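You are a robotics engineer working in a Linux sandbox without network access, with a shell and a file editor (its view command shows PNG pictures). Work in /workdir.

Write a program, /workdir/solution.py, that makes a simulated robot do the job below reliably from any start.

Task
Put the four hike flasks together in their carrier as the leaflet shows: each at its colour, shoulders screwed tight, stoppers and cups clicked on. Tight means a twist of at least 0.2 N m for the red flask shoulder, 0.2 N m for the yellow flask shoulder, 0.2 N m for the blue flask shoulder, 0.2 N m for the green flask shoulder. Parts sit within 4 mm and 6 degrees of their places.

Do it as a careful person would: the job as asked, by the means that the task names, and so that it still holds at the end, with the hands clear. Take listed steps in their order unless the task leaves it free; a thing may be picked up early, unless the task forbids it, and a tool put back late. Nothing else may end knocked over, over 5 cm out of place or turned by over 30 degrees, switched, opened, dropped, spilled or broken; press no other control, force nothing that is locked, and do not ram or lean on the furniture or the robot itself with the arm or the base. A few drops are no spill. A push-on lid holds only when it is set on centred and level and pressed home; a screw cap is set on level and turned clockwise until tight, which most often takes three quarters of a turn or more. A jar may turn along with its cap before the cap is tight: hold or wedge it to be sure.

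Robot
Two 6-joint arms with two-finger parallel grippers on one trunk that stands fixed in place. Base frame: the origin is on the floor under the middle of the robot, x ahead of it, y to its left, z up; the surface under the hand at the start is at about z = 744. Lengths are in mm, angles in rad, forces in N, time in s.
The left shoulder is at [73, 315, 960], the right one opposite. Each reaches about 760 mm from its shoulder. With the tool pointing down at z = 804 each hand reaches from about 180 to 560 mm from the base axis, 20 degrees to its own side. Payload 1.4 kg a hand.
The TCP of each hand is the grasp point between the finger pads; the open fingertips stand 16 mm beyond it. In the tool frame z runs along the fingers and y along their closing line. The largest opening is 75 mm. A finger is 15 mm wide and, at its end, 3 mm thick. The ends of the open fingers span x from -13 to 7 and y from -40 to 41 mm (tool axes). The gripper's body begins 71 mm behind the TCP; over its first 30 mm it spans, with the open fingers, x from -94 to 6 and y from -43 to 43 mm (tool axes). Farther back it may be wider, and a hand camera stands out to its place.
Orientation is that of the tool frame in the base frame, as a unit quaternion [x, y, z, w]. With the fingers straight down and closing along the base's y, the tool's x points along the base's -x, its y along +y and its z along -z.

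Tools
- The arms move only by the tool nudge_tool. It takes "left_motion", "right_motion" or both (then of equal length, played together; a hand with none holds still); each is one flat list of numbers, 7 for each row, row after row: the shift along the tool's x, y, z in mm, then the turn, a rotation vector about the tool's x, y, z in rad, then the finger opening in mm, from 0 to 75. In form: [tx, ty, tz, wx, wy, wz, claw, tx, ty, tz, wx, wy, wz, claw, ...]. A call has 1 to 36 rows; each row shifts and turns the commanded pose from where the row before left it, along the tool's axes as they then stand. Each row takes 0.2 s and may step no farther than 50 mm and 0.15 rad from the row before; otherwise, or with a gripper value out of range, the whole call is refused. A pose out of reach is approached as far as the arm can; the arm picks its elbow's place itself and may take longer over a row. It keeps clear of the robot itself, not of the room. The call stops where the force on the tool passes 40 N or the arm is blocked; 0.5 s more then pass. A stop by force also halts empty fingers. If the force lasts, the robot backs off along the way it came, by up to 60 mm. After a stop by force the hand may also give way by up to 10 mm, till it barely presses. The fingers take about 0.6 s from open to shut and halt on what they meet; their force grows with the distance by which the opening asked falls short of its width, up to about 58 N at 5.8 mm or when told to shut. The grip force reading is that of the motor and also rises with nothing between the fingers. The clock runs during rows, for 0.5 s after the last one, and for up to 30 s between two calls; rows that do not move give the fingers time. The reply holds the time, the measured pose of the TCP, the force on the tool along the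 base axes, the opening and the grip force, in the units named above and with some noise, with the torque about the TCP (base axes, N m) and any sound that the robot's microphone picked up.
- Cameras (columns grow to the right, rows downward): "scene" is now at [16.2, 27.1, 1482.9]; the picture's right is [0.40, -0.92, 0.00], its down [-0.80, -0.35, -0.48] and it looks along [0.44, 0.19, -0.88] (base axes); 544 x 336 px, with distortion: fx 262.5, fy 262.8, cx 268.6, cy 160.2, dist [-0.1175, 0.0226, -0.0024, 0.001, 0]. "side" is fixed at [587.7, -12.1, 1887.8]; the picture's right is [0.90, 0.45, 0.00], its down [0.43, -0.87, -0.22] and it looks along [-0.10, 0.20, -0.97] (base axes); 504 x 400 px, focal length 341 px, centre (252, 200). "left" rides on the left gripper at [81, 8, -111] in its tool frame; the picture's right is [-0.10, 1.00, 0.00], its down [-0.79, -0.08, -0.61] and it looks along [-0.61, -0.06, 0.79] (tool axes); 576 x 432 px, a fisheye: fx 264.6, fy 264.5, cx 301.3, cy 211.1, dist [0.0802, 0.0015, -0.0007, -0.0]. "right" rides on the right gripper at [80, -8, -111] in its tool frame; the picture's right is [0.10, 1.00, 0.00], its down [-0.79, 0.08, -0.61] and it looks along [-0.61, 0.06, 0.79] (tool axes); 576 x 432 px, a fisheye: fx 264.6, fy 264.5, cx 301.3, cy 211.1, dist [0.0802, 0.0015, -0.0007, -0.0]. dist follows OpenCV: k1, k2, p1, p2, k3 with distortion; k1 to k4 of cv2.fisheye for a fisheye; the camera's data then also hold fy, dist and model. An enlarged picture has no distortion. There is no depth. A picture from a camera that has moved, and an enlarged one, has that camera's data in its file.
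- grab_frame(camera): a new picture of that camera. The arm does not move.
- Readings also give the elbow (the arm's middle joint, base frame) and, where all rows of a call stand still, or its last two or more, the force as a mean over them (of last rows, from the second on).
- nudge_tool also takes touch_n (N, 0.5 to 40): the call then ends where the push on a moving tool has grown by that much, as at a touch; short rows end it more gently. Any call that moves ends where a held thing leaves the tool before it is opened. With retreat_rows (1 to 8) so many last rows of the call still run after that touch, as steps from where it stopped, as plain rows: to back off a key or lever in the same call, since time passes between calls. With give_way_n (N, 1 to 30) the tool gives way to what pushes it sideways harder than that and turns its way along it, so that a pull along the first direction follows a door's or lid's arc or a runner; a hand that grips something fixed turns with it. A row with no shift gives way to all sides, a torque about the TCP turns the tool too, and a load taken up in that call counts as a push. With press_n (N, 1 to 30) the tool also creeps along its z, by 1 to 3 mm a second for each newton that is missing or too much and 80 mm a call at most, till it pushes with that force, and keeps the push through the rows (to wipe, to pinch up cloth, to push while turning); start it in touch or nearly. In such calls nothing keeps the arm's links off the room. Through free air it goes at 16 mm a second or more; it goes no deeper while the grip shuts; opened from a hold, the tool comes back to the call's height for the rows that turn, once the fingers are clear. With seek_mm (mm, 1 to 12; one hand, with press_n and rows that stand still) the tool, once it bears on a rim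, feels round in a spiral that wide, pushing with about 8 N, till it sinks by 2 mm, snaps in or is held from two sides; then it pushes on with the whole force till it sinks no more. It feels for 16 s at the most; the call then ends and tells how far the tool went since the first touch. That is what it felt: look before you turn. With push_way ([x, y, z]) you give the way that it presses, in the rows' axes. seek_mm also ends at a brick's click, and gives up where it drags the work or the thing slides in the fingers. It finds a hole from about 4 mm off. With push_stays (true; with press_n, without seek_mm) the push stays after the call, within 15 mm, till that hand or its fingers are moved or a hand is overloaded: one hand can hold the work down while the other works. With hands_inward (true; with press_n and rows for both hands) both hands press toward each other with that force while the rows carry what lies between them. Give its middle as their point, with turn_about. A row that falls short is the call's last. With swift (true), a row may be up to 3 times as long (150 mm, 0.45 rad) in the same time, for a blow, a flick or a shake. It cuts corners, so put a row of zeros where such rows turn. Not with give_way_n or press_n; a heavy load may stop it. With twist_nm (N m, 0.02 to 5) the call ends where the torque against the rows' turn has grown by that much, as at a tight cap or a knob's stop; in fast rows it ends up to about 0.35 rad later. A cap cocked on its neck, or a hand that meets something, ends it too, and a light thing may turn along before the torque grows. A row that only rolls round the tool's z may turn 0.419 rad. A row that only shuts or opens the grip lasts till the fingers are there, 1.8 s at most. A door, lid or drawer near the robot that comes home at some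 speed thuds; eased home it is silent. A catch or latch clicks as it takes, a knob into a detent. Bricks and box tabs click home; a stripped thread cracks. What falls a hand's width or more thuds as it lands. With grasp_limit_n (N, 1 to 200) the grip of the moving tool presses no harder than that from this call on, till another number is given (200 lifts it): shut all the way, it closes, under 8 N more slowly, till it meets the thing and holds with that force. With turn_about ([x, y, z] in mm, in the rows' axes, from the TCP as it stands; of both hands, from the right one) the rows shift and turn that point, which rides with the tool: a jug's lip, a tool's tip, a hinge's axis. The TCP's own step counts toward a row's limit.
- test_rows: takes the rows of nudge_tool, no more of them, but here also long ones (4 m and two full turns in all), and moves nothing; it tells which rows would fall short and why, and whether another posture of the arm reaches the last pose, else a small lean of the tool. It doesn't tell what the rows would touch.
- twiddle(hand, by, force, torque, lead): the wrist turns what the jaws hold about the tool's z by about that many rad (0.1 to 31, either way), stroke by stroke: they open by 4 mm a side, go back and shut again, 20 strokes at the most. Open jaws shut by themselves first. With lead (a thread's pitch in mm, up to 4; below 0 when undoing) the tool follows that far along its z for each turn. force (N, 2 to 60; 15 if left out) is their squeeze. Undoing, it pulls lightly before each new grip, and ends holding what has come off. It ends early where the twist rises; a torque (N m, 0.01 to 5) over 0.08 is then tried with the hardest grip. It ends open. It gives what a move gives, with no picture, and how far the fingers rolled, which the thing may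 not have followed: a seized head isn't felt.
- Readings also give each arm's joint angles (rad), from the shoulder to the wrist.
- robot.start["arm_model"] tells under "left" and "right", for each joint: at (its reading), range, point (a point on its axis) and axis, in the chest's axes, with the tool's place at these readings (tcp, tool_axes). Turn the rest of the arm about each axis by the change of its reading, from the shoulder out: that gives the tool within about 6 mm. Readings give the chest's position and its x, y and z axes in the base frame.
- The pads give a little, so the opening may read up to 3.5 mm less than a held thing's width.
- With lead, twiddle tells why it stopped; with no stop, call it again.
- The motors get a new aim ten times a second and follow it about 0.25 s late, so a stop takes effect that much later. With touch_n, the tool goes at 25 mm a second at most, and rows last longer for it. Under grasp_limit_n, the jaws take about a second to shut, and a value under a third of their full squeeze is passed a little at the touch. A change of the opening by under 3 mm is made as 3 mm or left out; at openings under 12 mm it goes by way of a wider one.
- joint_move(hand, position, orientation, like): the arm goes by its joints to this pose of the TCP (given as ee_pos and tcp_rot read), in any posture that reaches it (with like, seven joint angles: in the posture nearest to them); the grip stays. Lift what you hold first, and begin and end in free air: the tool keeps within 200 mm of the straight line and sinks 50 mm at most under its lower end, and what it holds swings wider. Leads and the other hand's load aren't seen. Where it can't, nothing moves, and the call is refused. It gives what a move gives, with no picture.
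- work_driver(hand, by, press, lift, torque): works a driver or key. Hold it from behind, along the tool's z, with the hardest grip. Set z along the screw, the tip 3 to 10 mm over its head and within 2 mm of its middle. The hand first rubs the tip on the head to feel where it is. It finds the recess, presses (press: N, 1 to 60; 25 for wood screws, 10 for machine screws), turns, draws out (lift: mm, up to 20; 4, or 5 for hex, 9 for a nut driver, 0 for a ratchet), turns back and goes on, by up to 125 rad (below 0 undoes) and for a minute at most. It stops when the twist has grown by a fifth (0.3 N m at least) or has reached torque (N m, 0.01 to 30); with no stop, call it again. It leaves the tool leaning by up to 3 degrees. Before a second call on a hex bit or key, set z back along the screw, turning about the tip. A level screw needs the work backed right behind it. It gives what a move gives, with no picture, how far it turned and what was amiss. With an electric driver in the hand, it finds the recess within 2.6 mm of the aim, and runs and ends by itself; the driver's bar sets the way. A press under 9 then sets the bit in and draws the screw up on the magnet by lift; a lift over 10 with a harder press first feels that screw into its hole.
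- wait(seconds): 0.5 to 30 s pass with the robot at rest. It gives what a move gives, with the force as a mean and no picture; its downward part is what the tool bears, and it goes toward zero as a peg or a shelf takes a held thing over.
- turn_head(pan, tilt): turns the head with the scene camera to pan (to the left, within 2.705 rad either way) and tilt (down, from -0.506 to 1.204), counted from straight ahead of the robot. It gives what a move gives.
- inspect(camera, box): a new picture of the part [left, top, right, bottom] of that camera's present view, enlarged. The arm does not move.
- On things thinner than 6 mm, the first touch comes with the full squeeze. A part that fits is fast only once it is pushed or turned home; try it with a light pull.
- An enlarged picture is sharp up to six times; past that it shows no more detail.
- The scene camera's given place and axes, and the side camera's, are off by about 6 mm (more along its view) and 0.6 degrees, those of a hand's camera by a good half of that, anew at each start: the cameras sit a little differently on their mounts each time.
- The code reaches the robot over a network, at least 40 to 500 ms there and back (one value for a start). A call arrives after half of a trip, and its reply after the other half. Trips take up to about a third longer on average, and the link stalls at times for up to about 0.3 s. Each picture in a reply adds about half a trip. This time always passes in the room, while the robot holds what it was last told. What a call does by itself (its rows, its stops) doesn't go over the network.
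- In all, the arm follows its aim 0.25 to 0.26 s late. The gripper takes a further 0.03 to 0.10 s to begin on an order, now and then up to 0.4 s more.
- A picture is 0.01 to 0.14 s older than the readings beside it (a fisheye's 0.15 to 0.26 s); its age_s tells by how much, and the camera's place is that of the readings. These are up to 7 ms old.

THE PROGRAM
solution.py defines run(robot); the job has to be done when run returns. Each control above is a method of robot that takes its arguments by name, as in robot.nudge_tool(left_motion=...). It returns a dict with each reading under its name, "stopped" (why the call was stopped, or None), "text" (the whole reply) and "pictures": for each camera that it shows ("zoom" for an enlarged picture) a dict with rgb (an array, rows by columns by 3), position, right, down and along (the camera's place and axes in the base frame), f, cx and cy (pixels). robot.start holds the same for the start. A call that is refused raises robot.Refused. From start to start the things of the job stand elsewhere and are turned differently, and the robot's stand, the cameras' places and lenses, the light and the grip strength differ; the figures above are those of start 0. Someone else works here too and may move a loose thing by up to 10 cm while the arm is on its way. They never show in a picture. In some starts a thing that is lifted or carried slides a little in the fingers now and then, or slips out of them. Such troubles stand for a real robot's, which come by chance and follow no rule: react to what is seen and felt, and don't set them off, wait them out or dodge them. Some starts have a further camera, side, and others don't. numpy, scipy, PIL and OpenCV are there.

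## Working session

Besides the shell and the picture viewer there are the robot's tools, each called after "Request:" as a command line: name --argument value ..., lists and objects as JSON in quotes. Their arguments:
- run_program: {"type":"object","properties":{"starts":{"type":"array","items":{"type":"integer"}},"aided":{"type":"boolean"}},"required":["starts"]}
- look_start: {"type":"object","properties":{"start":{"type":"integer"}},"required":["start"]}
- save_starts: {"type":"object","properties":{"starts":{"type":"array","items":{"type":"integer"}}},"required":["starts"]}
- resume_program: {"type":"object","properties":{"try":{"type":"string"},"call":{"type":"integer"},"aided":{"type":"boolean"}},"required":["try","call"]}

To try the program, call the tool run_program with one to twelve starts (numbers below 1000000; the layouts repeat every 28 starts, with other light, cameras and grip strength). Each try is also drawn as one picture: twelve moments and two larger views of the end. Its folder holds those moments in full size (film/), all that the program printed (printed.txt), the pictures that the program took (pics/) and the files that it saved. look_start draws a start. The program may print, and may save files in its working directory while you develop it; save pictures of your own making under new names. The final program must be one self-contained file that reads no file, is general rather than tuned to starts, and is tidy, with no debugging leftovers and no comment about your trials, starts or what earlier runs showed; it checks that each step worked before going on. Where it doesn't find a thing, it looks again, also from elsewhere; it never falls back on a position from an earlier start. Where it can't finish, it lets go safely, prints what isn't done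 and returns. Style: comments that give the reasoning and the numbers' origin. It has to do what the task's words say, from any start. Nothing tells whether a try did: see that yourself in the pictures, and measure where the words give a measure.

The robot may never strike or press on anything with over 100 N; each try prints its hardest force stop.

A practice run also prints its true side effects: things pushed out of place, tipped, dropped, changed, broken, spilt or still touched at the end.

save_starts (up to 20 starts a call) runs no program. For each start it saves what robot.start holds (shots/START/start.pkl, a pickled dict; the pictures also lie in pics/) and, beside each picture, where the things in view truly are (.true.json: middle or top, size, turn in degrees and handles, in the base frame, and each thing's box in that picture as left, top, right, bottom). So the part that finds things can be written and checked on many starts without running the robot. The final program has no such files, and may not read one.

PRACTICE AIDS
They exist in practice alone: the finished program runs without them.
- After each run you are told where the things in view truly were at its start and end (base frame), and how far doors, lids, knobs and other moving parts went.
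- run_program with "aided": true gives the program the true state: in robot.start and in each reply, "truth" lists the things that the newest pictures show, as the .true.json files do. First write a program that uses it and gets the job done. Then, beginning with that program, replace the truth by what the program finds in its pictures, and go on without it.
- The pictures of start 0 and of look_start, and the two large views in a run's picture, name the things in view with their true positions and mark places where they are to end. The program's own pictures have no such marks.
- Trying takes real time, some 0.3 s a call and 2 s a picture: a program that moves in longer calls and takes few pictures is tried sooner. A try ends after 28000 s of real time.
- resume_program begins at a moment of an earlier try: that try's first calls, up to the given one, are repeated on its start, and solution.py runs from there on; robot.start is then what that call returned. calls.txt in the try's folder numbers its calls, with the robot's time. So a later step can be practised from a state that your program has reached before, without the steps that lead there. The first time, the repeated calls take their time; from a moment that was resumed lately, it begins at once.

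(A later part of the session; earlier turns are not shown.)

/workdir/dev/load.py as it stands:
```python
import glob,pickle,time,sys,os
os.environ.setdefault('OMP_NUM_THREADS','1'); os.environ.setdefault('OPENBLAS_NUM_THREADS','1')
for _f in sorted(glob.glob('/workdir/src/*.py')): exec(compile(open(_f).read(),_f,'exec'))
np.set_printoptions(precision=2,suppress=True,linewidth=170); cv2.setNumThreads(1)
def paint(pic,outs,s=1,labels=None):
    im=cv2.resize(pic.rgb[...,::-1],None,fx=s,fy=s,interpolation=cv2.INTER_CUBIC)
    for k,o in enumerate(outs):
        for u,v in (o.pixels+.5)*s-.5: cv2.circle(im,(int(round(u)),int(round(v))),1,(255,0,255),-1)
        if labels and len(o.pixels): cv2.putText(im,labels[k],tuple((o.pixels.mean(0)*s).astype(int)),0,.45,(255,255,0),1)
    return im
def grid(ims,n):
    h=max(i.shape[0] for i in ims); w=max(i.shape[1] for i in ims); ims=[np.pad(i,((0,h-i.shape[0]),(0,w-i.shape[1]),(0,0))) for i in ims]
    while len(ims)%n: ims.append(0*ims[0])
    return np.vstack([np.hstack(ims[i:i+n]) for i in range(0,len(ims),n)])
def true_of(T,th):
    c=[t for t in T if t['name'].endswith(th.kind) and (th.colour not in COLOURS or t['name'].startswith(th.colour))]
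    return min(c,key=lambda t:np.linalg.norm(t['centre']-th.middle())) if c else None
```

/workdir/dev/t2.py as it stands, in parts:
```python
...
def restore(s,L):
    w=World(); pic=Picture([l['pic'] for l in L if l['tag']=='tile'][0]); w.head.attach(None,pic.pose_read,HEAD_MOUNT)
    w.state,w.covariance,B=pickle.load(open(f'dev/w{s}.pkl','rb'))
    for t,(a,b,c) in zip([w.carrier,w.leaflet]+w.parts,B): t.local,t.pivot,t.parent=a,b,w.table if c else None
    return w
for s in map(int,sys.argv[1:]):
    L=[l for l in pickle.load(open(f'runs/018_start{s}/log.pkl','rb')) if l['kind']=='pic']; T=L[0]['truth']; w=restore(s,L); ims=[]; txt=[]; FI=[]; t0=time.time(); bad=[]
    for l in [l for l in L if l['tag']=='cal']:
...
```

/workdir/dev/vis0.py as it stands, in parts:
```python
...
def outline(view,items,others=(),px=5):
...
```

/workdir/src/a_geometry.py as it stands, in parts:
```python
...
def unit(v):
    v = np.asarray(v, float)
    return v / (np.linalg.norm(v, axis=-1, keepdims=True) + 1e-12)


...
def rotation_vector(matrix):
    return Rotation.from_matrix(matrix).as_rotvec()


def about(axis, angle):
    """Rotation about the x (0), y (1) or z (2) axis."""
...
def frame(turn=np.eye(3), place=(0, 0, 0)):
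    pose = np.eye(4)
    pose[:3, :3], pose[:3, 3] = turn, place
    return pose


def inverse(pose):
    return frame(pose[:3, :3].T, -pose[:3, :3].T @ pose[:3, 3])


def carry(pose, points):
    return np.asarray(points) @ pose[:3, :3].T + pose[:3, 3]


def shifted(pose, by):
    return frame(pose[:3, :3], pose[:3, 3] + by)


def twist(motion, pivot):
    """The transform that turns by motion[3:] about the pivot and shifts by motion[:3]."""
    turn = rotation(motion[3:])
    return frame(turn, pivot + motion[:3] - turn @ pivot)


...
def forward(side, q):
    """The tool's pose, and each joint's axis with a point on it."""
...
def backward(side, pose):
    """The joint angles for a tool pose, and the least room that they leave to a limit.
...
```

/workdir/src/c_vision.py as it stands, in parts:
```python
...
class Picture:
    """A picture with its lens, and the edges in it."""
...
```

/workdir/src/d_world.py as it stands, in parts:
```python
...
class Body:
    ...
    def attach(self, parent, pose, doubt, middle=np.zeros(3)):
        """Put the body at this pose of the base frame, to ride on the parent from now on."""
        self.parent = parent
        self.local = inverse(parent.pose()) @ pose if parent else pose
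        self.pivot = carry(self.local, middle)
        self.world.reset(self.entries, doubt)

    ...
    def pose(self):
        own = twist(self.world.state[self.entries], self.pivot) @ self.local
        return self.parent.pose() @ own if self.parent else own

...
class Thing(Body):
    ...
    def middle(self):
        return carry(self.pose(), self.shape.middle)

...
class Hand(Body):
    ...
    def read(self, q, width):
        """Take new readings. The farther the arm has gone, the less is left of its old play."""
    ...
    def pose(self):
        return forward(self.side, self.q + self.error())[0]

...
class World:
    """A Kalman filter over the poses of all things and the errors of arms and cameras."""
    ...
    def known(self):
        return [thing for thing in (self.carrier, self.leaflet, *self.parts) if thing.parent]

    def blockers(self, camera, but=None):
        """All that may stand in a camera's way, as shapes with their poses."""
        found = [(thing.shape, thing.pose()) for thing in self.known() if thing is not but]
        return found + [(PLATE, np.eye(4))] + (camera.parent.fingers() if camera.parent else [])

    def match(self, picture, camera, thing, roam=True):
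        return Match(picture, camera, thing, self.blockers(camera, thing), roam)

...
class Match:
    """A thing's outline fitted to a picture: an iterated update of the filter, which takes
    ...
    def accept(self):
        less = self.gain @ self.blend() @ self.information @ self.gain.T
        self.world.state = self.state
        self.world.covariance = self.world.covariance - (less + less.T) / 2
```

```bash
cd /workdir && cat > dev/par.sh <<'E'
#!/bin/bash
# run a script on the 12 data starts in two processes
python $1 1 2 4 5 6 7 > /tmp/a.txt 2>&1 &
python $1 8 9 10 11 12 13 > /tmp/b.txt 2>&1
wait; cat /tmp/a.txt /tmp/b.txt
E
chmod +x dev/par.sh; dev/par.sh dev/t1.py | grep -v 'red h' | cut -c1-200; dev/par.sh dev/t2.py
```

```text
start 1 times 17 13 0 table 738.9 732.0 missing []
   ca98 le89 ca94 ca85 ca92 ca92 li83 li68 li73 li68 sh77 sh75 sh79 sh67 st96 st95 st96 st86 cu100 cu95 cu98 cu92 16 [4.48 1.13 0.63]
start 2 times 18 14 0 table 746.0 747.0 missing []
   ca98 le76 ca96 ca89 ca95 ca93 li91 li91 li78 li78 sh77 sh83 sh89 sh77 st92 st95 st95 st88 cu100 cu100 cu95 cu96 16 [5.27 2.43 0.43]
start 4 times 18 14 0 table 738.6 745.0 missing []
   ca98 le87 ca96 ca86 ca95 ca91 li87 li84 li83 li68 sh79 sh83 sh88 sh76 st98 st96 st93 st89 cu96 cu100 cu96 cu91 16 [1.12 1.17 0.43]
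start 5 times 16 12 0 table 748.0 739.0 missing []
   ca94 le90 ca94 ca76 ca85 ca97 li69 li69 li64 li66 sh79 sh74 sh89 sh77 st81 st80 st79 st69 cu100 cu93 cu100 cu95 16 [1.4  1.31 1.06]
start 6 times 18 14 0 table 739.0 735.0 missing []
   ca98 le79 ca92 ca83 ca83 ca88 li74 li71 li65 li68 sh70 sh68 sh74 sh63 st92 st92 st91 st88 cu100 cu98 cu98 cu93 16 [1.74 0.71 0.31]
start 7 times 16 11 0 table 736.5 735.0 missing []
   ca92 le91 ca96 ca92 ca92 ca93 li85 li84 li79 li66 sh71 sh75 sh73 sh71 st87 st80 st79 st77 cu100 cu96 cu100 cu73 16 [1.02 0.57 0.66]
start 8 times 17 12 0 table 744.0 746.0 missing []
   ca95 le88 ca94 ca91 ca89 ca89 li79 li78 li81 li65 sh71 sh79 sh87 sh63 st100 st98 st96 st96 cu100 cu100 cu100 cu89 16 [3.97 1.41 0.4 ]
start 9 times 15 13 0 table 742.6 749.0 missing []
   ca97 le87 ca94 ca85 ca98 ca97 li80 li70 li80 li71 sh89 sh69 sh85 sh70 st96 st91 st85 st85 cu95 cu99 cu95 cu88 16 [2.4  1.99 0.71]
start 10 times 16 13 0 table 744.1 737.0 missing []
   ca99 le89 ca96 ca92 ca93 ca93 li78 li79 li76 li72 sh74 sh76 sh87 sh70 st98 st96 st93 st95 cu100 cu98 cu97 cu98 16 [1.65 0.75 0.64]
start 11 times 17 13 0 table 746.3 741.0 missing []
   ca95 le82 ca97 ca85 ca93 ca93 li81 li75 li71 li73 sh59 sh70 sh87 sh66 st87 st79 st77 st76 cu100 cu98 cu94 cu95 16 [1.48 0.98 0.46]
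start 12 times 17 14 0 table 740.1 741.0 missing []
   ca96 le82 ca93 ca93 ca82 ca94 li81 li62 li79 li79 sh67 sh78 sh82 sh64 st94 st7 st93 st96 cu100 cu96 cu98 cu92 16 [2.5  1.47 0.49]
start 13 times 17 13 0 table 739.6 735.0 missing []
   ca92 le84 ca90 ca93 ca96 ca93 li92 li91 li86 li72 sh77 sh79 sh82 sh74 st91 st93 st88 st90 cu100 cu98 cu96 cu94 16 [0.62 0.79 0.34]
1 4s 19/19(3.9) 16/16(4.1) 17/17(5.3) 20/20(3.5) 17/17(3.6) 18/18(4.1) 21/21(5.6) 12/12(5.1) 9/12(2.8) [-5.8  8.4  0.2] [3.9 1.7 0.6] sh0.40/0.4 st0.09/0.5 st0.09/1.0
2 3s 16/18(5.4) 11/15(5.3) 15/15(4.4) 19/19(5.3) 18/19(4.6) 19/19(4.7) 20/20(4.2) 9/10(3.7) 11/12(4.9) [  9.4 -15.    1.8] [10.1  4.   0.4] ca0.37/0.8 sh0.48/0.4 ca0.65/1.0 ca0.24/1.0 ca0.00/0.6 st0.00/0.2
4 4s 18/18(3.5) 14/16(5.3) 17/18(4.6) 18/19(3.4) 18/19(4.9) 18/19(4.3) 19/20(5.0) 6/7(3.8) 8/9(5.1) [-9.7  5.9 -1.3] [4.9 2.8 0.4] ca0.09/0.6 li0.00/0.2 li0.57/1.0 li0.45/0.8 li0.47/1.0 ca0.92/0.9
5 3s 16/18(4.5) 12/14(5.5) 16/17(5.8) 19/20(5.5) 17/17(4.0) 18/18(4.2) 20/20(5.2) 8/8(3.8) 11/11(4.2) [11.6  4.4  6.8] [1.5 1.9 1.1] ca0.00/0.1 li0.53/0.8 st0.59/0.9 st0.45/0.5 ca0.50/0.9 li0.72/1.0
6 4s 18/20(4.0) 15/16(4.5) 17/18(5.8) 18/19(4.6) 16/17(4.1) 19/20(4.8) 19/20(5.2) 8/9(3.4) 12/12(3.7) [8.  7.  2.1] [3.2 1.9 0.3] ca0.05/0.3 st0.47/1.0 li0.47/1.0 st0.46/1.0 li0.56/1.0 sh0.40/0.5
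7 4s 18/19(5.6) 15/18(6.0) 16/16(5.0) 16/17(5.8) 17/17(4.9) 16/17(5.6) 17/17(4.5) 5/6(4.0) 8/8(2.9) [-1.5 -1.5 -0.2] [5.8 2.7 0.7] ca0.48/0.9 ca0.00/0.5 ca0.55/1.0 li0.65/0.8 li0.66/1.0 st0.86/1.0
8 4s 17/18(5.2) 16/16(4.4) 15/15(4.6) 21/21(5.3) 17/17(4.8) 17/18(4.2) 19/19(5.3) 7/9(3.2) 8/9(3.1) [-0.3  4.9 -1.8] [4.9 2.6 0.4] st0.46/0.9 li0.60/1.0 li0.64/1.0 cu0.00/0.3 ca0.00/0.2
9 4s 18/19(4.7) 11/13(5.3) 18/18(4.4) 19/19(5.2) 15/18(4.4) 19/19(5.0) 18/18(4.6) 8/8(5.3) 11/12(3.2) [13.6 -7.9  0.9] [5.1 1.6 0.7] ca0.48/0.6 ca0.42/1.0 ca0.00/0.6 ca0.00/0.2 sh0.00/0.2 sh0.30/0.5
10 4s 17/19(3.7) 15/15(4.2) 16/16(5.4) 19/20(4.8) 19/19(4.6) 19/19(5.2) 20/21(4.2) 14/14(3.7) 10/10(4.5) [-2.5 17.3  1.3] [9.3 4.4 0.6] ca0.30/0.5 ca0.00/0.2 st0.46/1.0 li0.44/1.0
11 4s 18/19(4.3) 12/14(3.5) 15/15(4.5) 19/19(4.7) 18/18(3.9) 19/20(4.4) 20/20(3.7) 10/10(4.7) 11/12(3.9) [ 2.1  2.5 -3.7] [1.6 1.7 0.5] ca0.35/0.6 ca0.76/0.7 ca0.09/1.0 li0.50/0.4 st0.32/0.5
12 4s 19/19(4.7) 15/16(3.4) 15/15(3.8) 20/20(4.0) 19/19(3.3) 19/20(4.7) 19/20(5.1) 9/10(3.4) 10/10(4.5) [-9.3  1.1 -1.5] [1.6 2.3 0.5] ca0.41/1.0 ca0.00/0.5 li0.00/0.2 ca0.98/1.0
13 3s 20/20(4.6) 13/15(5.1) 18/18(4.2) 18/19(4.1) 15/15(3.4) 19/20(3.3) 19/19(3.8) 8/9(4.6) 8/9(3.4) [11.8 -8.1  1. ] [7.8 2.8 0.3] ca0.41/0.8 ca0.21/0.6 sh0.00/0.2 li0.22/0.4 cu0.37/0.5 st0.03/0.8
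```

```bash
cd /workdir && cat > dev/t3.py <<'E'
# true camera poses from the truth, then a batch fit of joint offsets and mount
src=open('dev/t2.py').read(); exec(src[:src.index('for s in map')])
from scipy.optimize import least_squares
for s in map(int,sys.argv[1:]):
    L=[l for l in pickle.load(open(f'runs/018_start{s}/log.pkl','rb')) if l['kind']=='pic']; T=L[0]['truth']; w=restore(s,L); D=[]; FL=[]
    for l in [l for l in L if l['tag']=='cal']:
        pic=Picture(l['pic']); h=w.hands[l['cam']]; h.read(l['q'][h.side],75)
        if not h.camera.parent: h.camera.attach(h,h.pose()@inverse(forward(h.side,h.q)[0])@pic.pose_read,HAND_MOUNT)
        for th in w.known():
            if th is w.leaflet: continue
            m=w.match(pic,h.camera,th)
            if m.good: m.accept()
        v=World(); v.table.attach(None,frame(place=(T[0]['centre'][2]-20)*UP),FIXED); A=[];B=[]
        for th,tv in zip([w.carrier]+w.parts,[v.carrier]+v.parts):
            t=true_of(T,th)
            if t and np.linalg.norm(th.middle()-t['centre'])<40:
                R=about(2,np.radians(t['yaw'])) if th is w.carrier else np.eye(3)
                tv.put(v.table,frame(R,[*t['centre'][:2],v.table.pose()[2,3]]),[.3,.3,0,0,0,.005]); A.append(th.middle()); B.append(tv.middle())
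        A=np.array(A);B=np.array(B); R=Rotation.align_vectors(B-B.mean(0),A-A.mean(0))[0].as_matrix(); G=frame(R,B.mean(0)-R@A.mean(0))
        cam=G@h.camera.pose()
        for it in range(2):
            v.head.attach(None,cam,[3,3,3,.01,.01,.01])
            for th in v.known():
                m=Match(pic,v.head,th,[(a,G@b) for a,b in w.blockers(h.camera) if np.linalg.norm(carry(G@b,a.middle)-th.middle())>15],True)
                if m.good:
                    m.accept()
                    if it: FL.append((th.kind,m.flaw,m.outline.pivot-m.outline.eye,m.surprise))
            cam=v.head.pose()
        D.append((h.side,h.q,inverse(forward(h.side,h.q)[0])@pic.pose_read,cam))
    pickle.dump((D,FL),open(f'/tmp/d{s}.pkl','wb'))
    for side in ARM_BASE:
        def res(x):
            r=[]
            for sd,q,M,cam in D:
                if sd==side:
                    P=forward(side,q+x[:6])[0]@twist(x[6:],M[:3,3])@M; r+=[P[:3,3]-cam[:3,3],300*rotation_vector(P[:3,:3]@cam[:3,:3].T)]
            return np.r_[np.ravel(r),x[:6]/.03,x[6:]/HAND_MOUNT]
        o=least_squares(res,np.zeros(12),x_scale=[.01]*6+[1]*3+[.01]*3); r=o.fun[:-12].reshape(-1,6)
        print(s,side[0],(o.x[:6]*1e3).round(),o.x[6:9].round(1),(o.x[9:]*1e3).round(),'rms',np.sqrt((r**2).mean(0)).round(1),'ekf',(w.state[w.hands[side].entries[:6]]*1e3).round())
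E
dev/par.sh dev/t3.py
```

```text
1 l [  8.   7.  16.  19.  21. -14.] [-5.2  0.6  5. ] [ 6. -2. -1.] rms [2.3 2.7 2.3 1.2 0.9 0.8] ekf [ 27.   0.  18.  22.  19. -10.]
1 r [-11.  -1.   7.   1. -24.   4.] [-0.5  0.3  2.2] [0. 1. 0.] rms [0.5 0.6 1.8 1.1 1.  0.9] ekf [  0.   0.   7.  -3. -29.   5.]
2 l [ 21. -21.  55. -97.  37.  -5.] [  9.9   5.4 -13. ] [ 9.  1. -3.] rms [3.6 4.8 2.9 1.3 0.7 0.9] ekf [-19.   1.  -8. -53.  31. -10.]
2 r [-29.  26.   7.  54. -16.  -6.] [-5.1  3.3 -3.7] [-6.  4. -2.] rms [0.7 0.8 1.8 1.8 1.  1.7] ekf [-56.   9.  14.  63. -16.   3.]
4 l [  3.  14.  16.  30.  14. -32.] [-6.  -1.7  3.2] [10. -5. -1.] rms [3.8 4.  2.5 1.6 0.9 2.3] ekf [ 26.  -2.  48.  14.  17. -28.]
4 r [-10.  10.   6.  28.  21.  22.] [-0.1  1.9  1.2] [ 0. -2.  1.] rms [1.4 1.  1.5 1.7 0.4 0.9] ekf [ 6.  6.  7. 30. 18. 20.]
5 l [ -0. -27.  54. -77. -19. -13.] [ 2.5  2.8 -9.4] [ 7. -7. -2.] rms [2.6 3.6 2.5 1.3 0.8 1.8] ekf [  2. -11. -18. -22. -26. -18.]
5 r [ 22. -15.  23. -51.   4. -57.] [ 4.4  2.5 -1.3] [ 9. -1. -5.] rms [1.1 0.7 2.  1.  1.2 0.9] ekf [  5.   4. -22. -33.   1. -75.]
6 l [ -2. -11.  30. -43. -14.   5.] [ 6.3  0.1 -7.7] [-3. -6.  0.] rms [1.6 2.1 1.5 1.3 0.7 1.4] ekf [ 11.  10. -24. -10. -17.   4.]
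6 r [ 18. -40.  30. -56.  -7.  17.] [ 2.1  3.1 -1.4] [11. -4. -0.] rms [0.9 1.6 2.7 1.5 1.6 0.9] ekf [  8. -11. -10. -48. -14.  -2.]
7 l [ -6.  -8.  27. -17. -25. -25.] [ 3.4  1.2 -3.3] [ 9. -8. -2.] rms [0.5 0.6 0.3 1.6 0.8 1.4] ekf [-18.  -8.  16.  -7. -28. -20.]
7 r [-24.  27.   4.  43. -15.  23.] [-5.8 -2.7 -1.9] [-14.  -0.   3.] rms [0.9 0.8 2.8 1.1 0.8 1.1] ekf [-29.   7.  17.  46. -18.  39.]
8 l [ -0.   1.  18.  -4.   5. -42.] [-3.  -0.9 -7.3] [ 5. -2. -3.] rms [2.1 1.3 1.2 0.9 0.6 0.7] ekf [ 18.   5.   8.   4.   6. -43.]
8 r [ 13. -10.   4. -16.  25.  23.] [ 5.   1.6 -4.8] [ 7. -4.  1.] rms [2.1 1.3 2.  1.9 1.2 0.7] ekf [ 16.  -4.  -8. -11.  22.   9.]
9 l [  1. -30.  63. -98.   6. -61.] [  8.1   3.6 -14.2] [12. -9. -6.] rms [3.2 4.5 3.1 1.1 1.  1.4] ekf [-16. -13.   5. -57.   3. -64.]
9 r [-3. 16.  8. 21. 35.  7.] [-1.   1.5 -5.7] [-4.  0. -0.] rms [0.9 0.6 1.7 0.8 1.7 0.4] ekf [-28.  21.  -7.  29.  34.   0.]
10 l [ -4.   6.  -4.  34. -19.   1.] [ 1.9 -1.6  2.5] [ 2. -6.  1.] rms [1.6 2.4 1.2 1.1 0.8 1.7] ekf [ 36.   2.  -6.  38. -18.   7.]
10 r [ 17. -26.  19. -55. -17. -22.] [ 2.8  5.5 -1.4] [14. -2. -4.] rms [1.8 1.5 3.1 1.3 1.5 1.2] ekf [ 31.  -1.  -7. -58. -19. -39.]
11 l [ 3.  6. -1. 12.  8. 45.] [-2.2 -0.2  2.7] [  4. -11.   3.] rms [1.  0.6 1.  1.7 1.4 2. ] ekf [10. 10.  4.  2.  8. 47.]
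11 r [-7. 13. -3. 27. 15. -4.] [-4.1 -2.5 -4.6] [-4.  3.  1.] rms [0.9 0.6 1.4 1.  0.9 1. ] ekf [-10.  17.   6.  12.  10. -13.]
12 l [ 21.  13.   8.  30.  49. -52.] [-6.3  2.4 -1.7] [ -2. -13.  -5.] rms [3.4 2.9 1.4 1.1 1.6 1.7] ekf [ 29.  -0.  19.  30.  50. -53.]
12 r [ -6.  15.   3.  32.  25. -22.] [-2.2  0.1  0.8] [-1.  2. -2.] rms [1.1 0.5 1.3 1.1 0.5 1. ] ekf [  2.  -2.  23.  30.  24. -20.]
13 l [  1. -24.  33. -63.  -7.  28.] [ 6.5  2.8 -7. ] [ 3. -2.  1.] rms [3.1 3.7 3.2 0.9 0.4 1. ] ekf [-24.  -4.  -7. -41. -11.  26.]
13 r [17. 10.  9.  4. 59. 13.] [-7.6  2.9 -2.4] [ 1. -3. -0.] rms [2.5 1.1 1.3 1.3 2.2 0.7] ekf [-2.  8. -8. 21. 62. 16.]
```

```bash
cd /workdir && cat > dev/t4.py <<'E'
exec(open('dev/load.py').read())
for s in (2,9,12,13):
    D,FL=pickle.load(open(f'/tmp/d{s}.pkl','rb'))
    for sd,q,M,cam in D:
        if sd=='right' and s!=2: continue
        P=forward(sd,q)[0]; Q=cam@inverse(M); e=Q[:3,3]-P[:3,3]; r=rotation_vector(Q[:3,:3]@P[:3,:3].T)*1e3; A=about(2,-q[0])
        print(s,sd[0],q.round(1),'base',e.round(),r.round(),'plane',(A@e).round(),(A@r).round(),'tool',(P[:3,:3].T@r).round())
E
python dev/t4.py
```

```text
2 r [ 0.5 -0.1  1.9  0.9 -0.  -0.1] base [-8. -7. -9.] [-17.  85. -10.] plane [-10.  -3.  -9.] [ 24.  84. -10.] tool [-24.  81.  25.]
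2 r [ 0.8  0.5  1.2  1.2 -0.  -0.1] base [ -4. -12.  -5.] [-53.  76. -26.] plane [-11.  -5.  -5.] [ 15.  91. -26.] tool [-19.  89.  32.]
2 r [ 0.5  0.3  1.3  1.1 -0.4 -0.8] base [ -9. -12.  -8.] [-35.  87.  -7.] plane [-14.  -5.  -8.] [15. 93. -7.] tool [-63.  50.  49.]
2 r [1.  0.4 1.3 1.2 0.3 0.9] base [  3. -12. -10.] [-68.  67. -13.] plane [ -8.  -9. -10.] [ 22.  93. -13.] tool [ 60.  74. -13.]
2 l [ 0.4 -0.1  1.9  1.1  0.3  0.9] base [-6. 12.  2.] [-10. -67.  17.] plane [ 0. 14.  2.] [-38. -56.  17.] tool [-28. -64.  -7.]
2 l [-0.2  0.1  1.7  1.1 -0.  -0.1] base [-5.  2.  2.] [-57. -54.  18.] plane [-5.  1.  2.] [-48. -63.  18.] tool [ 53. -55. -25.]
2 l [-0.8  0.2  1.5  1.2 -0.4 -1.1] base [-12.  -8.   1.] [-78. -22.  12.] plane [ -2. -14.   1.] [-36. -73.  12.] tool [ 67.   1. -48.]
2 l [-0.  -0.1  1.8  0.7 -0.1 -0.1] base [-8.  1.  6.] [-42. -65.  -3.] plane [-8.  1.  6.] [-40. -66.  -3.] tool [ 38. -60. -31.]
2 l [ 0.9  0.2  1.5  1.3 -0.   0. ] base [-11.  10.  -2.] [ 14. -76.  21.] plane [ 1. 15. -2.] [-52. -56.  21.] tool [ 49. -57. -27.]
9 l [ 0.4 -0.1  1.9  1.1  0.3  0.9] base [-8.  6.  6.] [-15. -50.  61.] plane [-5.  9.  6.] [-35. -38.  61.] tool [-35. -51. -51.]
9 l [-0.2  0.1  1.7  1.1 -0.  -0.1] base [-5. -5.  3.] [-39. -74.  59.] plane [-4. -5.  3.] [-27. -79.  59.] tool [ 29. -75. -64.]
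9 l [-0.8  0.2  1.5  1.2 -0.4 -1.1] base [-11. -12.   4.] [-86. -56.  47.] plane [  2. -17.   4.] [ -16. -101.   47.] tool [ 64. -30. -88.]
9 l [-0.  -0.1  1.9  0.7 -0.1 -0.1] base [-9. -4.  9.] [-66. -84.  40.] plane [-9. -5.  9.] [-63. -86.  40.] tool [ 29. -76. -80.]
9 l [ 0.9  0.2  1.5  1.3 -0.   0. ] base [-4.  8.  3.] [ 44. -70.  66.] plane [4. 8. 3.] [-30. -77.  66.] tool [ 21. -77. -69.]
12 l [ 0.5 -0.1  1.9  1.1  0.3  0.9] base [ 1. -3. -1.] [-89.  24.  69.] plane [-1. -3. -1.] [-70.  60.  69.] tool [  52.  -20. -101.]
12 l [-0.1  0.1  1.7  1.1 -0.  -0.1] base [-2.  3.  0.] [-47.  36.  65.] plane [-3.  2.  0.] [-52.  29.  65.] tool [ 37.  35. -72.]
12 l [-0.8  0.2  1.5  1.2 -0.4 -1.1] base [-0. 11. -4.] [-12.  52.  58.] plane [-8.  7. -4.] [-46.  26.  58.] tool [-30.  52. -50.]
12 l [-0.  -0.1  1.8  0.7 -0.1 -0.1] base [-3.  1. -6.] [-72.  39.  39.] plane [-3.  1. -6.] [-73.  37.  39.] tool [ 23.  48. -74.]
12 l [ 0.9  0.2  1.5  1.3 -0.   0. ] base [ 8. -6.  0.] [-69. -23.  74.] plane [  0. -10.   0.] [-60.  42.  74.] tool [ 53.  41. -80.]
13 l [ 0.5 -0.1  1.9  1.1  0.3  0.9] base [-3.  9.  4.] [ 41. -50. -18.] plane [ 1. 10.  4.] [ 15. -63. -18.] tool [-46. -26.  42.]
13 l [-0.2  0.1  1.7  1.1 -0.  -0.1] base [-1.  2.  2.] [  0. -58. -28.] plane [-2.  1.  2.] [  9. -57. -28.] tool [  3. -57.  29.]
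13 l [-0.8  0.2  1.6  1.2 -0.4 -1.1] base [-7. -5.  3.] [-19. -41. -28.] plane [-1. -9.  3.] [ 17. -42. -28.] tool [ 40. -33.  11.]
13 l [-0.  -0.2  1.9  0.7 -0.1 -0.1] base [-6.  3. 10.] [ 18. -53. -18.] plane [-6.  3. 10.] [ 20. -52. -18.] tool [  3. -55.  22.]
13 l [ 0.9  0.3  1.5  1.3 -0.   0. ] base [-10.   9.   1.] [ 45. -27. -27.] plane [ 2. 14.  1.] [  4. -53. -27.] tool [ -3. -53.  26.]
```

```bash
cd /workdir && cat > dev/t4.py <<'E'
exec(open('dev/load.py').read())
from scipy.optimize import least_squares
for model in ('off','base','slope','base+rot','both'):
  R=[];X=[]
  for s in (1,2,4,5,6,7,8,9,10,11,12,13):
    D,FL=pickle.load(open(f'/tmp/d{s}.pkl','rb'))
    for side in ARM_BASE:
        sig=np.r_[[.03]*6,HAND_MOUNT,[15 if model[0]=='b' else 1e-3]*3,[.02 if model=='base+rot' else 1e-6]*3,[.02 if model in('slope','both') else 1e-6]*6]
        def res(y):
            r=[]; x=y*sig
            for sd,q,M,cam in D:
                if sd==side:
                    P=twist(x[12:18],ARM_BASE[side])@forward(side,q+x[:6]+x[18:]*(q-[0,.2,1.5,1.1,0,0]))[0]@twist(x[6:12],M[:3,3])@M; r+=[P[:3,3]-cam[:3,3],300*rotation_vector(P[:3,:3]@cam[:3,:3].T)]
            return np.r_[np.ravel(r)/.5,y]
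        o=least_squares(res,np.zeros(24)); r=o.fun[:-24].reshape(-1,6)*.5; R.append(r); X.append(o.x*sig); 
        if model=='base': print(s,side[0],(X[-1][:6]*1e3).round(),X[-1][6:9].round(1),(X[-1][9:12]*1e3).round(),X[-1][12:15].round(1))
  print(model,np.sqrt((np.vstack(R)**2).mean(0)),(np.sqrt(np.mean(np.square(X),0))*np.r_[[1e3]*6,1,1,1,[1e3]*3,1,1,1,[1e3]*9]).round(1))
E
python dev/t4.py
```

```text
off [2.17 2.29 2.11 1.32 1.07 1.3 ] [13.5 18.6 33.5 53.4 24.4 28.5  4.7  2.6  7.5  7.8  5.5  2.7  0.   0.   0.   0.   0.   0.   0.   0.   0.   0.   0.   0. ]
1 l [ 10.  -9.  41.   8.  21. -11.] [-2.2  2.1 -2.3] [ 7. -2. -2.] [ 9.9 -1.1 -3.3]
1 r [-18.   8.  24. -25. -25.  -2.] [-1.1 -0.3  5. ] [-2.  1.  0.] [-5.4 -0.4  9.6]
2 l [ 19.   1. -22. -41.  37.  -8.] [ 4.1  3.2 -3.6] [ 9.  1. -2.] [-15.9   0.9  -7.7]
2 r [ -4.   6.  67.  14. -19.  17.] [-2.8  7.2 -4.8] [ 5.  3. -2.] [13.9 -5.4  8.4]
4 l [  3.  -7.  56.  10.  15. -33.] [-0.1 -2.2 -3.8] [10. -4. -1.] [13.7  2.7 -0.1]
4 r [-16.  12. -23.  54.  22.  16.] [0.3 0.8 2.2] [-3. -2.  1.] [-2.3  2.7 -5.4]
5 l [ -2.  -8. -15. -27. -20. -15.] [-2.5  1.1 -2.8] [ 8. -7. -2.] [-12.3   0.6  -8.6]
5 r [  2.   6.  -2. -48.   2. -75.] [ 1.4 -0.4 -0.8] [ 1. -0. -5.] [-13.1   2.3  -0.9]
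6 l [ -2.  -0. -12. -12. -14.   4.] [ 3.4 -0.7 -4.3] [-3. -6.  1.] [-7.   0.1 -5.7]
6 r [ -8. -12.  16. -71. -10.  -6.] [-2.5 -0.3 -0.1] [ 1. -2. -0.] [-17.8   1.8   4.3]
7 l [ -6.  -8.  23. -12. -26. -25.] [ 3.2  1.3 -4.4] [10. -8. -2.] [ 0.2 -0.1 -2.2]
7 r [-11.  -0.  22.  55. -14.  35.] [-1.3 -1.6 -2.1] [-10.  -2.   4.] [12.8  2.8 -3.3]
8 l [ -2.  -6.  22.  -2.   5. -45.] [-0.4 -3.  -9. ] [ 3. -2. -2.] [ 4.6  3.9 -1.5]
8 r [-29.   9. -38.   6.  25. -15.] [ 4.6 -4.9  0.2] [-11.  -4.   1.] [-19.6  12.6  -0.2]
9 l [ -3.  -7. -35. -23.   5. -66.] [ 3.4 -0.1 -3.4] [ 11. -10.  -5.] [-15.6   3.1 -11.2]
9 r [ 5. -5. 53. -1. 35. 15.] [ 2.3  2.3 -5.9] [-1. -1. -0.] [8.8 2.6 5.4]
10 l [ -1.  -4.  15.  24. -19.   6.] [ 3.9  0.6 -3.5] [ 4. -6.  0.] [ 7.1 -2.7 -2.7]
10 r [-14.  17. -44. -37. -21. -50.] [-4.3  1.5 -2.1] [ 4. -1. -4.] [-22.6   0.6  -6. ]
11 l [  5.   9. -19.  28.   8.  48.] [-3.4  1.2  2.1] [  5. -12.   2.] [-1.3 -2.5 -4.7]
11 r [-13.   6.   0.  31.  16. -10.] [-2.6 -3.9 -4. ] [-8.  3.  1.] [-0.1  4.9 -0.4]
12 l [ 16.  -1.  32.  19.  51. -57.] [-1.  -0.1 -3.2] [ -4. -14.  -4.] [8.6 5.9 2.8]
12 r [  3.   6.   3.  42.  25. -13.] [-1.   1.3  0.3] [ 3.  2. -2.] [ 6.  -1.  -2.9]
13 l [ -0.  -2. -52.   1.  -7.  27.] [1.1 1.9 0.9] [ 3. -2.  1.] [-13.6  -0.5 -11. ]
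13 r [  9.  -7.  79. -47.  60.   5.] [-3.2  1.1  2.3] [-3. -5. -0.] [ 1.5  7.9 18.1]
base [0.6  0.64 0.92 1.22 1.02 1.3 ] [11.1  7.6 36.  32.6 24.9 32.5  2.7  2.4  3.6  6.3  5.5  2.4 11.6  4.   6.7  0.   0.   0.   0.   0.   0.   0.   0.   0. ]
slope [1.4  1.43 1.05 0.96 0.93 1.7 ] [14.4 20.6 28.  35.5 24.8 29.   4.5  2.6  6.   8.9 12.4  2.8  0.   0.   0.   0.   0.   0.  12.6 42.3 26.5 35.6 23.8 10.8]
base+rot [0.58 0.65 0.63 0.8  0.69 1.25] [ 7.8 12.9 38.5 34.8 25.4 32.2  2.7  2.4  3.9  5.8  4.8  2.4 11.2  3.4  7.  11.  12.1  3.5  0.   0.   0.   0.   0.   0. ]
both [0.55 0.6  0.84 0.83 0.7  0.91] [16.1 10.6 32.1 30.2 24.7 32.6  2.7  2.5  4.8  7.3  8.4  2.4 11.8  4.5  5.2  0.   0.   0.   5.7 15.5 16.  13.5 18.   6. ]
```

```bash
cd /workdir && cat > dev/t4.py <<'E'
exec(open('dev/load.py').read())
from scipy.optimize import least_squares
E=[]
for s in (1,2,4,5,6,7,8,9,10,11,12,13):
    D,FL=pickle.load(open(f'/tmp/d{s}.pkl','rb')); S=pickle.load(open(f'shots/{s}/start.pkl','rb'))
    for side in ARM_BASE:
        sig=np.r_[[.03]*6,HAND_MOUNT,[15]*3]
        def res(y):
            r=[]; x=y*sig
            for sd,q,M,cam in D:
                if sd==side:
                    P=shifted(forward(side,q+x[:6])[0],x[12:])@twist(x[6:12],M[:3,3])@M; r+=[P[:3,3]-cam[:3,3],200*rotation_vector(P[:3,:3]@cam[:3,:3].T)]
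            return np.r_[np.ravel(r)/.7,y]
        o=least_squares(res,np.zeros(15)); x=o.x*sig
        P0=frame(Rotation.from_quat(S[side+'_tcp_rot']).as_matrix(),S[side+'_ee_pos']); q0=backward(side,P0)[0]
        e=forward(side,q0+x[:6])[0][:3,3]+x[12:]-P0[:3,3]; E.append(e)
        if s<5: print(s,side,P0[:3,3],e.round(1),x[12:].round(1))
print(np.mean(E,0),np.std(E,0))
K={}
for s in (1,2,4,5,6,7,8,9,10,11,12,13):
    for k,f,v,su in pickle.load(open(f'/tmp/d{s}.pkl','rb'))[1]:
        a=unit(v); b=unit(np.cross(UP,a)); c=np.cross(a,b); K.setdefault(k,[]).append([f[:3]@a,f[:3]@b,f[:3]@c,su])
for k,v in K.items(): print(k,len(v),np.mean(v,0),np.std(v,0))
E
python dev/t4.py
```

```text
1 left [240.6 489.8 999.4] [ 1.2 -9.7 -9.7] [ 9.8 -0.8 -4.5]
1 right [266.2 -65.6 958.8] [-3.9 -0.9  1.3] [-5.6  0.3  6.5]
2 left [289.2 268.6 973.1] [-0.6 -2.6 -3.9] [-16.1   1.2  -8.2]
2 right [266.9 -50.9 974.4] [ -1.2 -16.3  -5.3] [12.5 -4.1  6.3]
4 left [303.6 250.2 972.4] [-3.   2.3 -8.5] [13.5  3.1 -2.1]
4 right [265.  -55.6 972.7] [-1.1 -8.5 -3.5] [-1.   1.  -2.7]
[-2.7  -2.05 -2.7 ] [2.76 6.28 3.16]
carrier 103 [-0.02  0.01 -0.04  0.84] [0.53 0.04 0.04 0.37]
case 332 [21.19  0.03  0.21  2.33] [14.32  0.48  0.61  1.  ]
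liner 289 [ 4.34 -0.05 -0.03  2.66] [10.46  0.33  0.58  1.25]
shoulder 228 [31.19  0.02 -0.58  2.52] [24.39  0.4   0.72  0.77]
stopper 177 [-12.96   0.03   0.03   2.25] [9.96 0.31 0.51 0.71]
cup 140 [12.57  0.05  0.4   1.69] [14.2   0.31  0.49  0.61]
```

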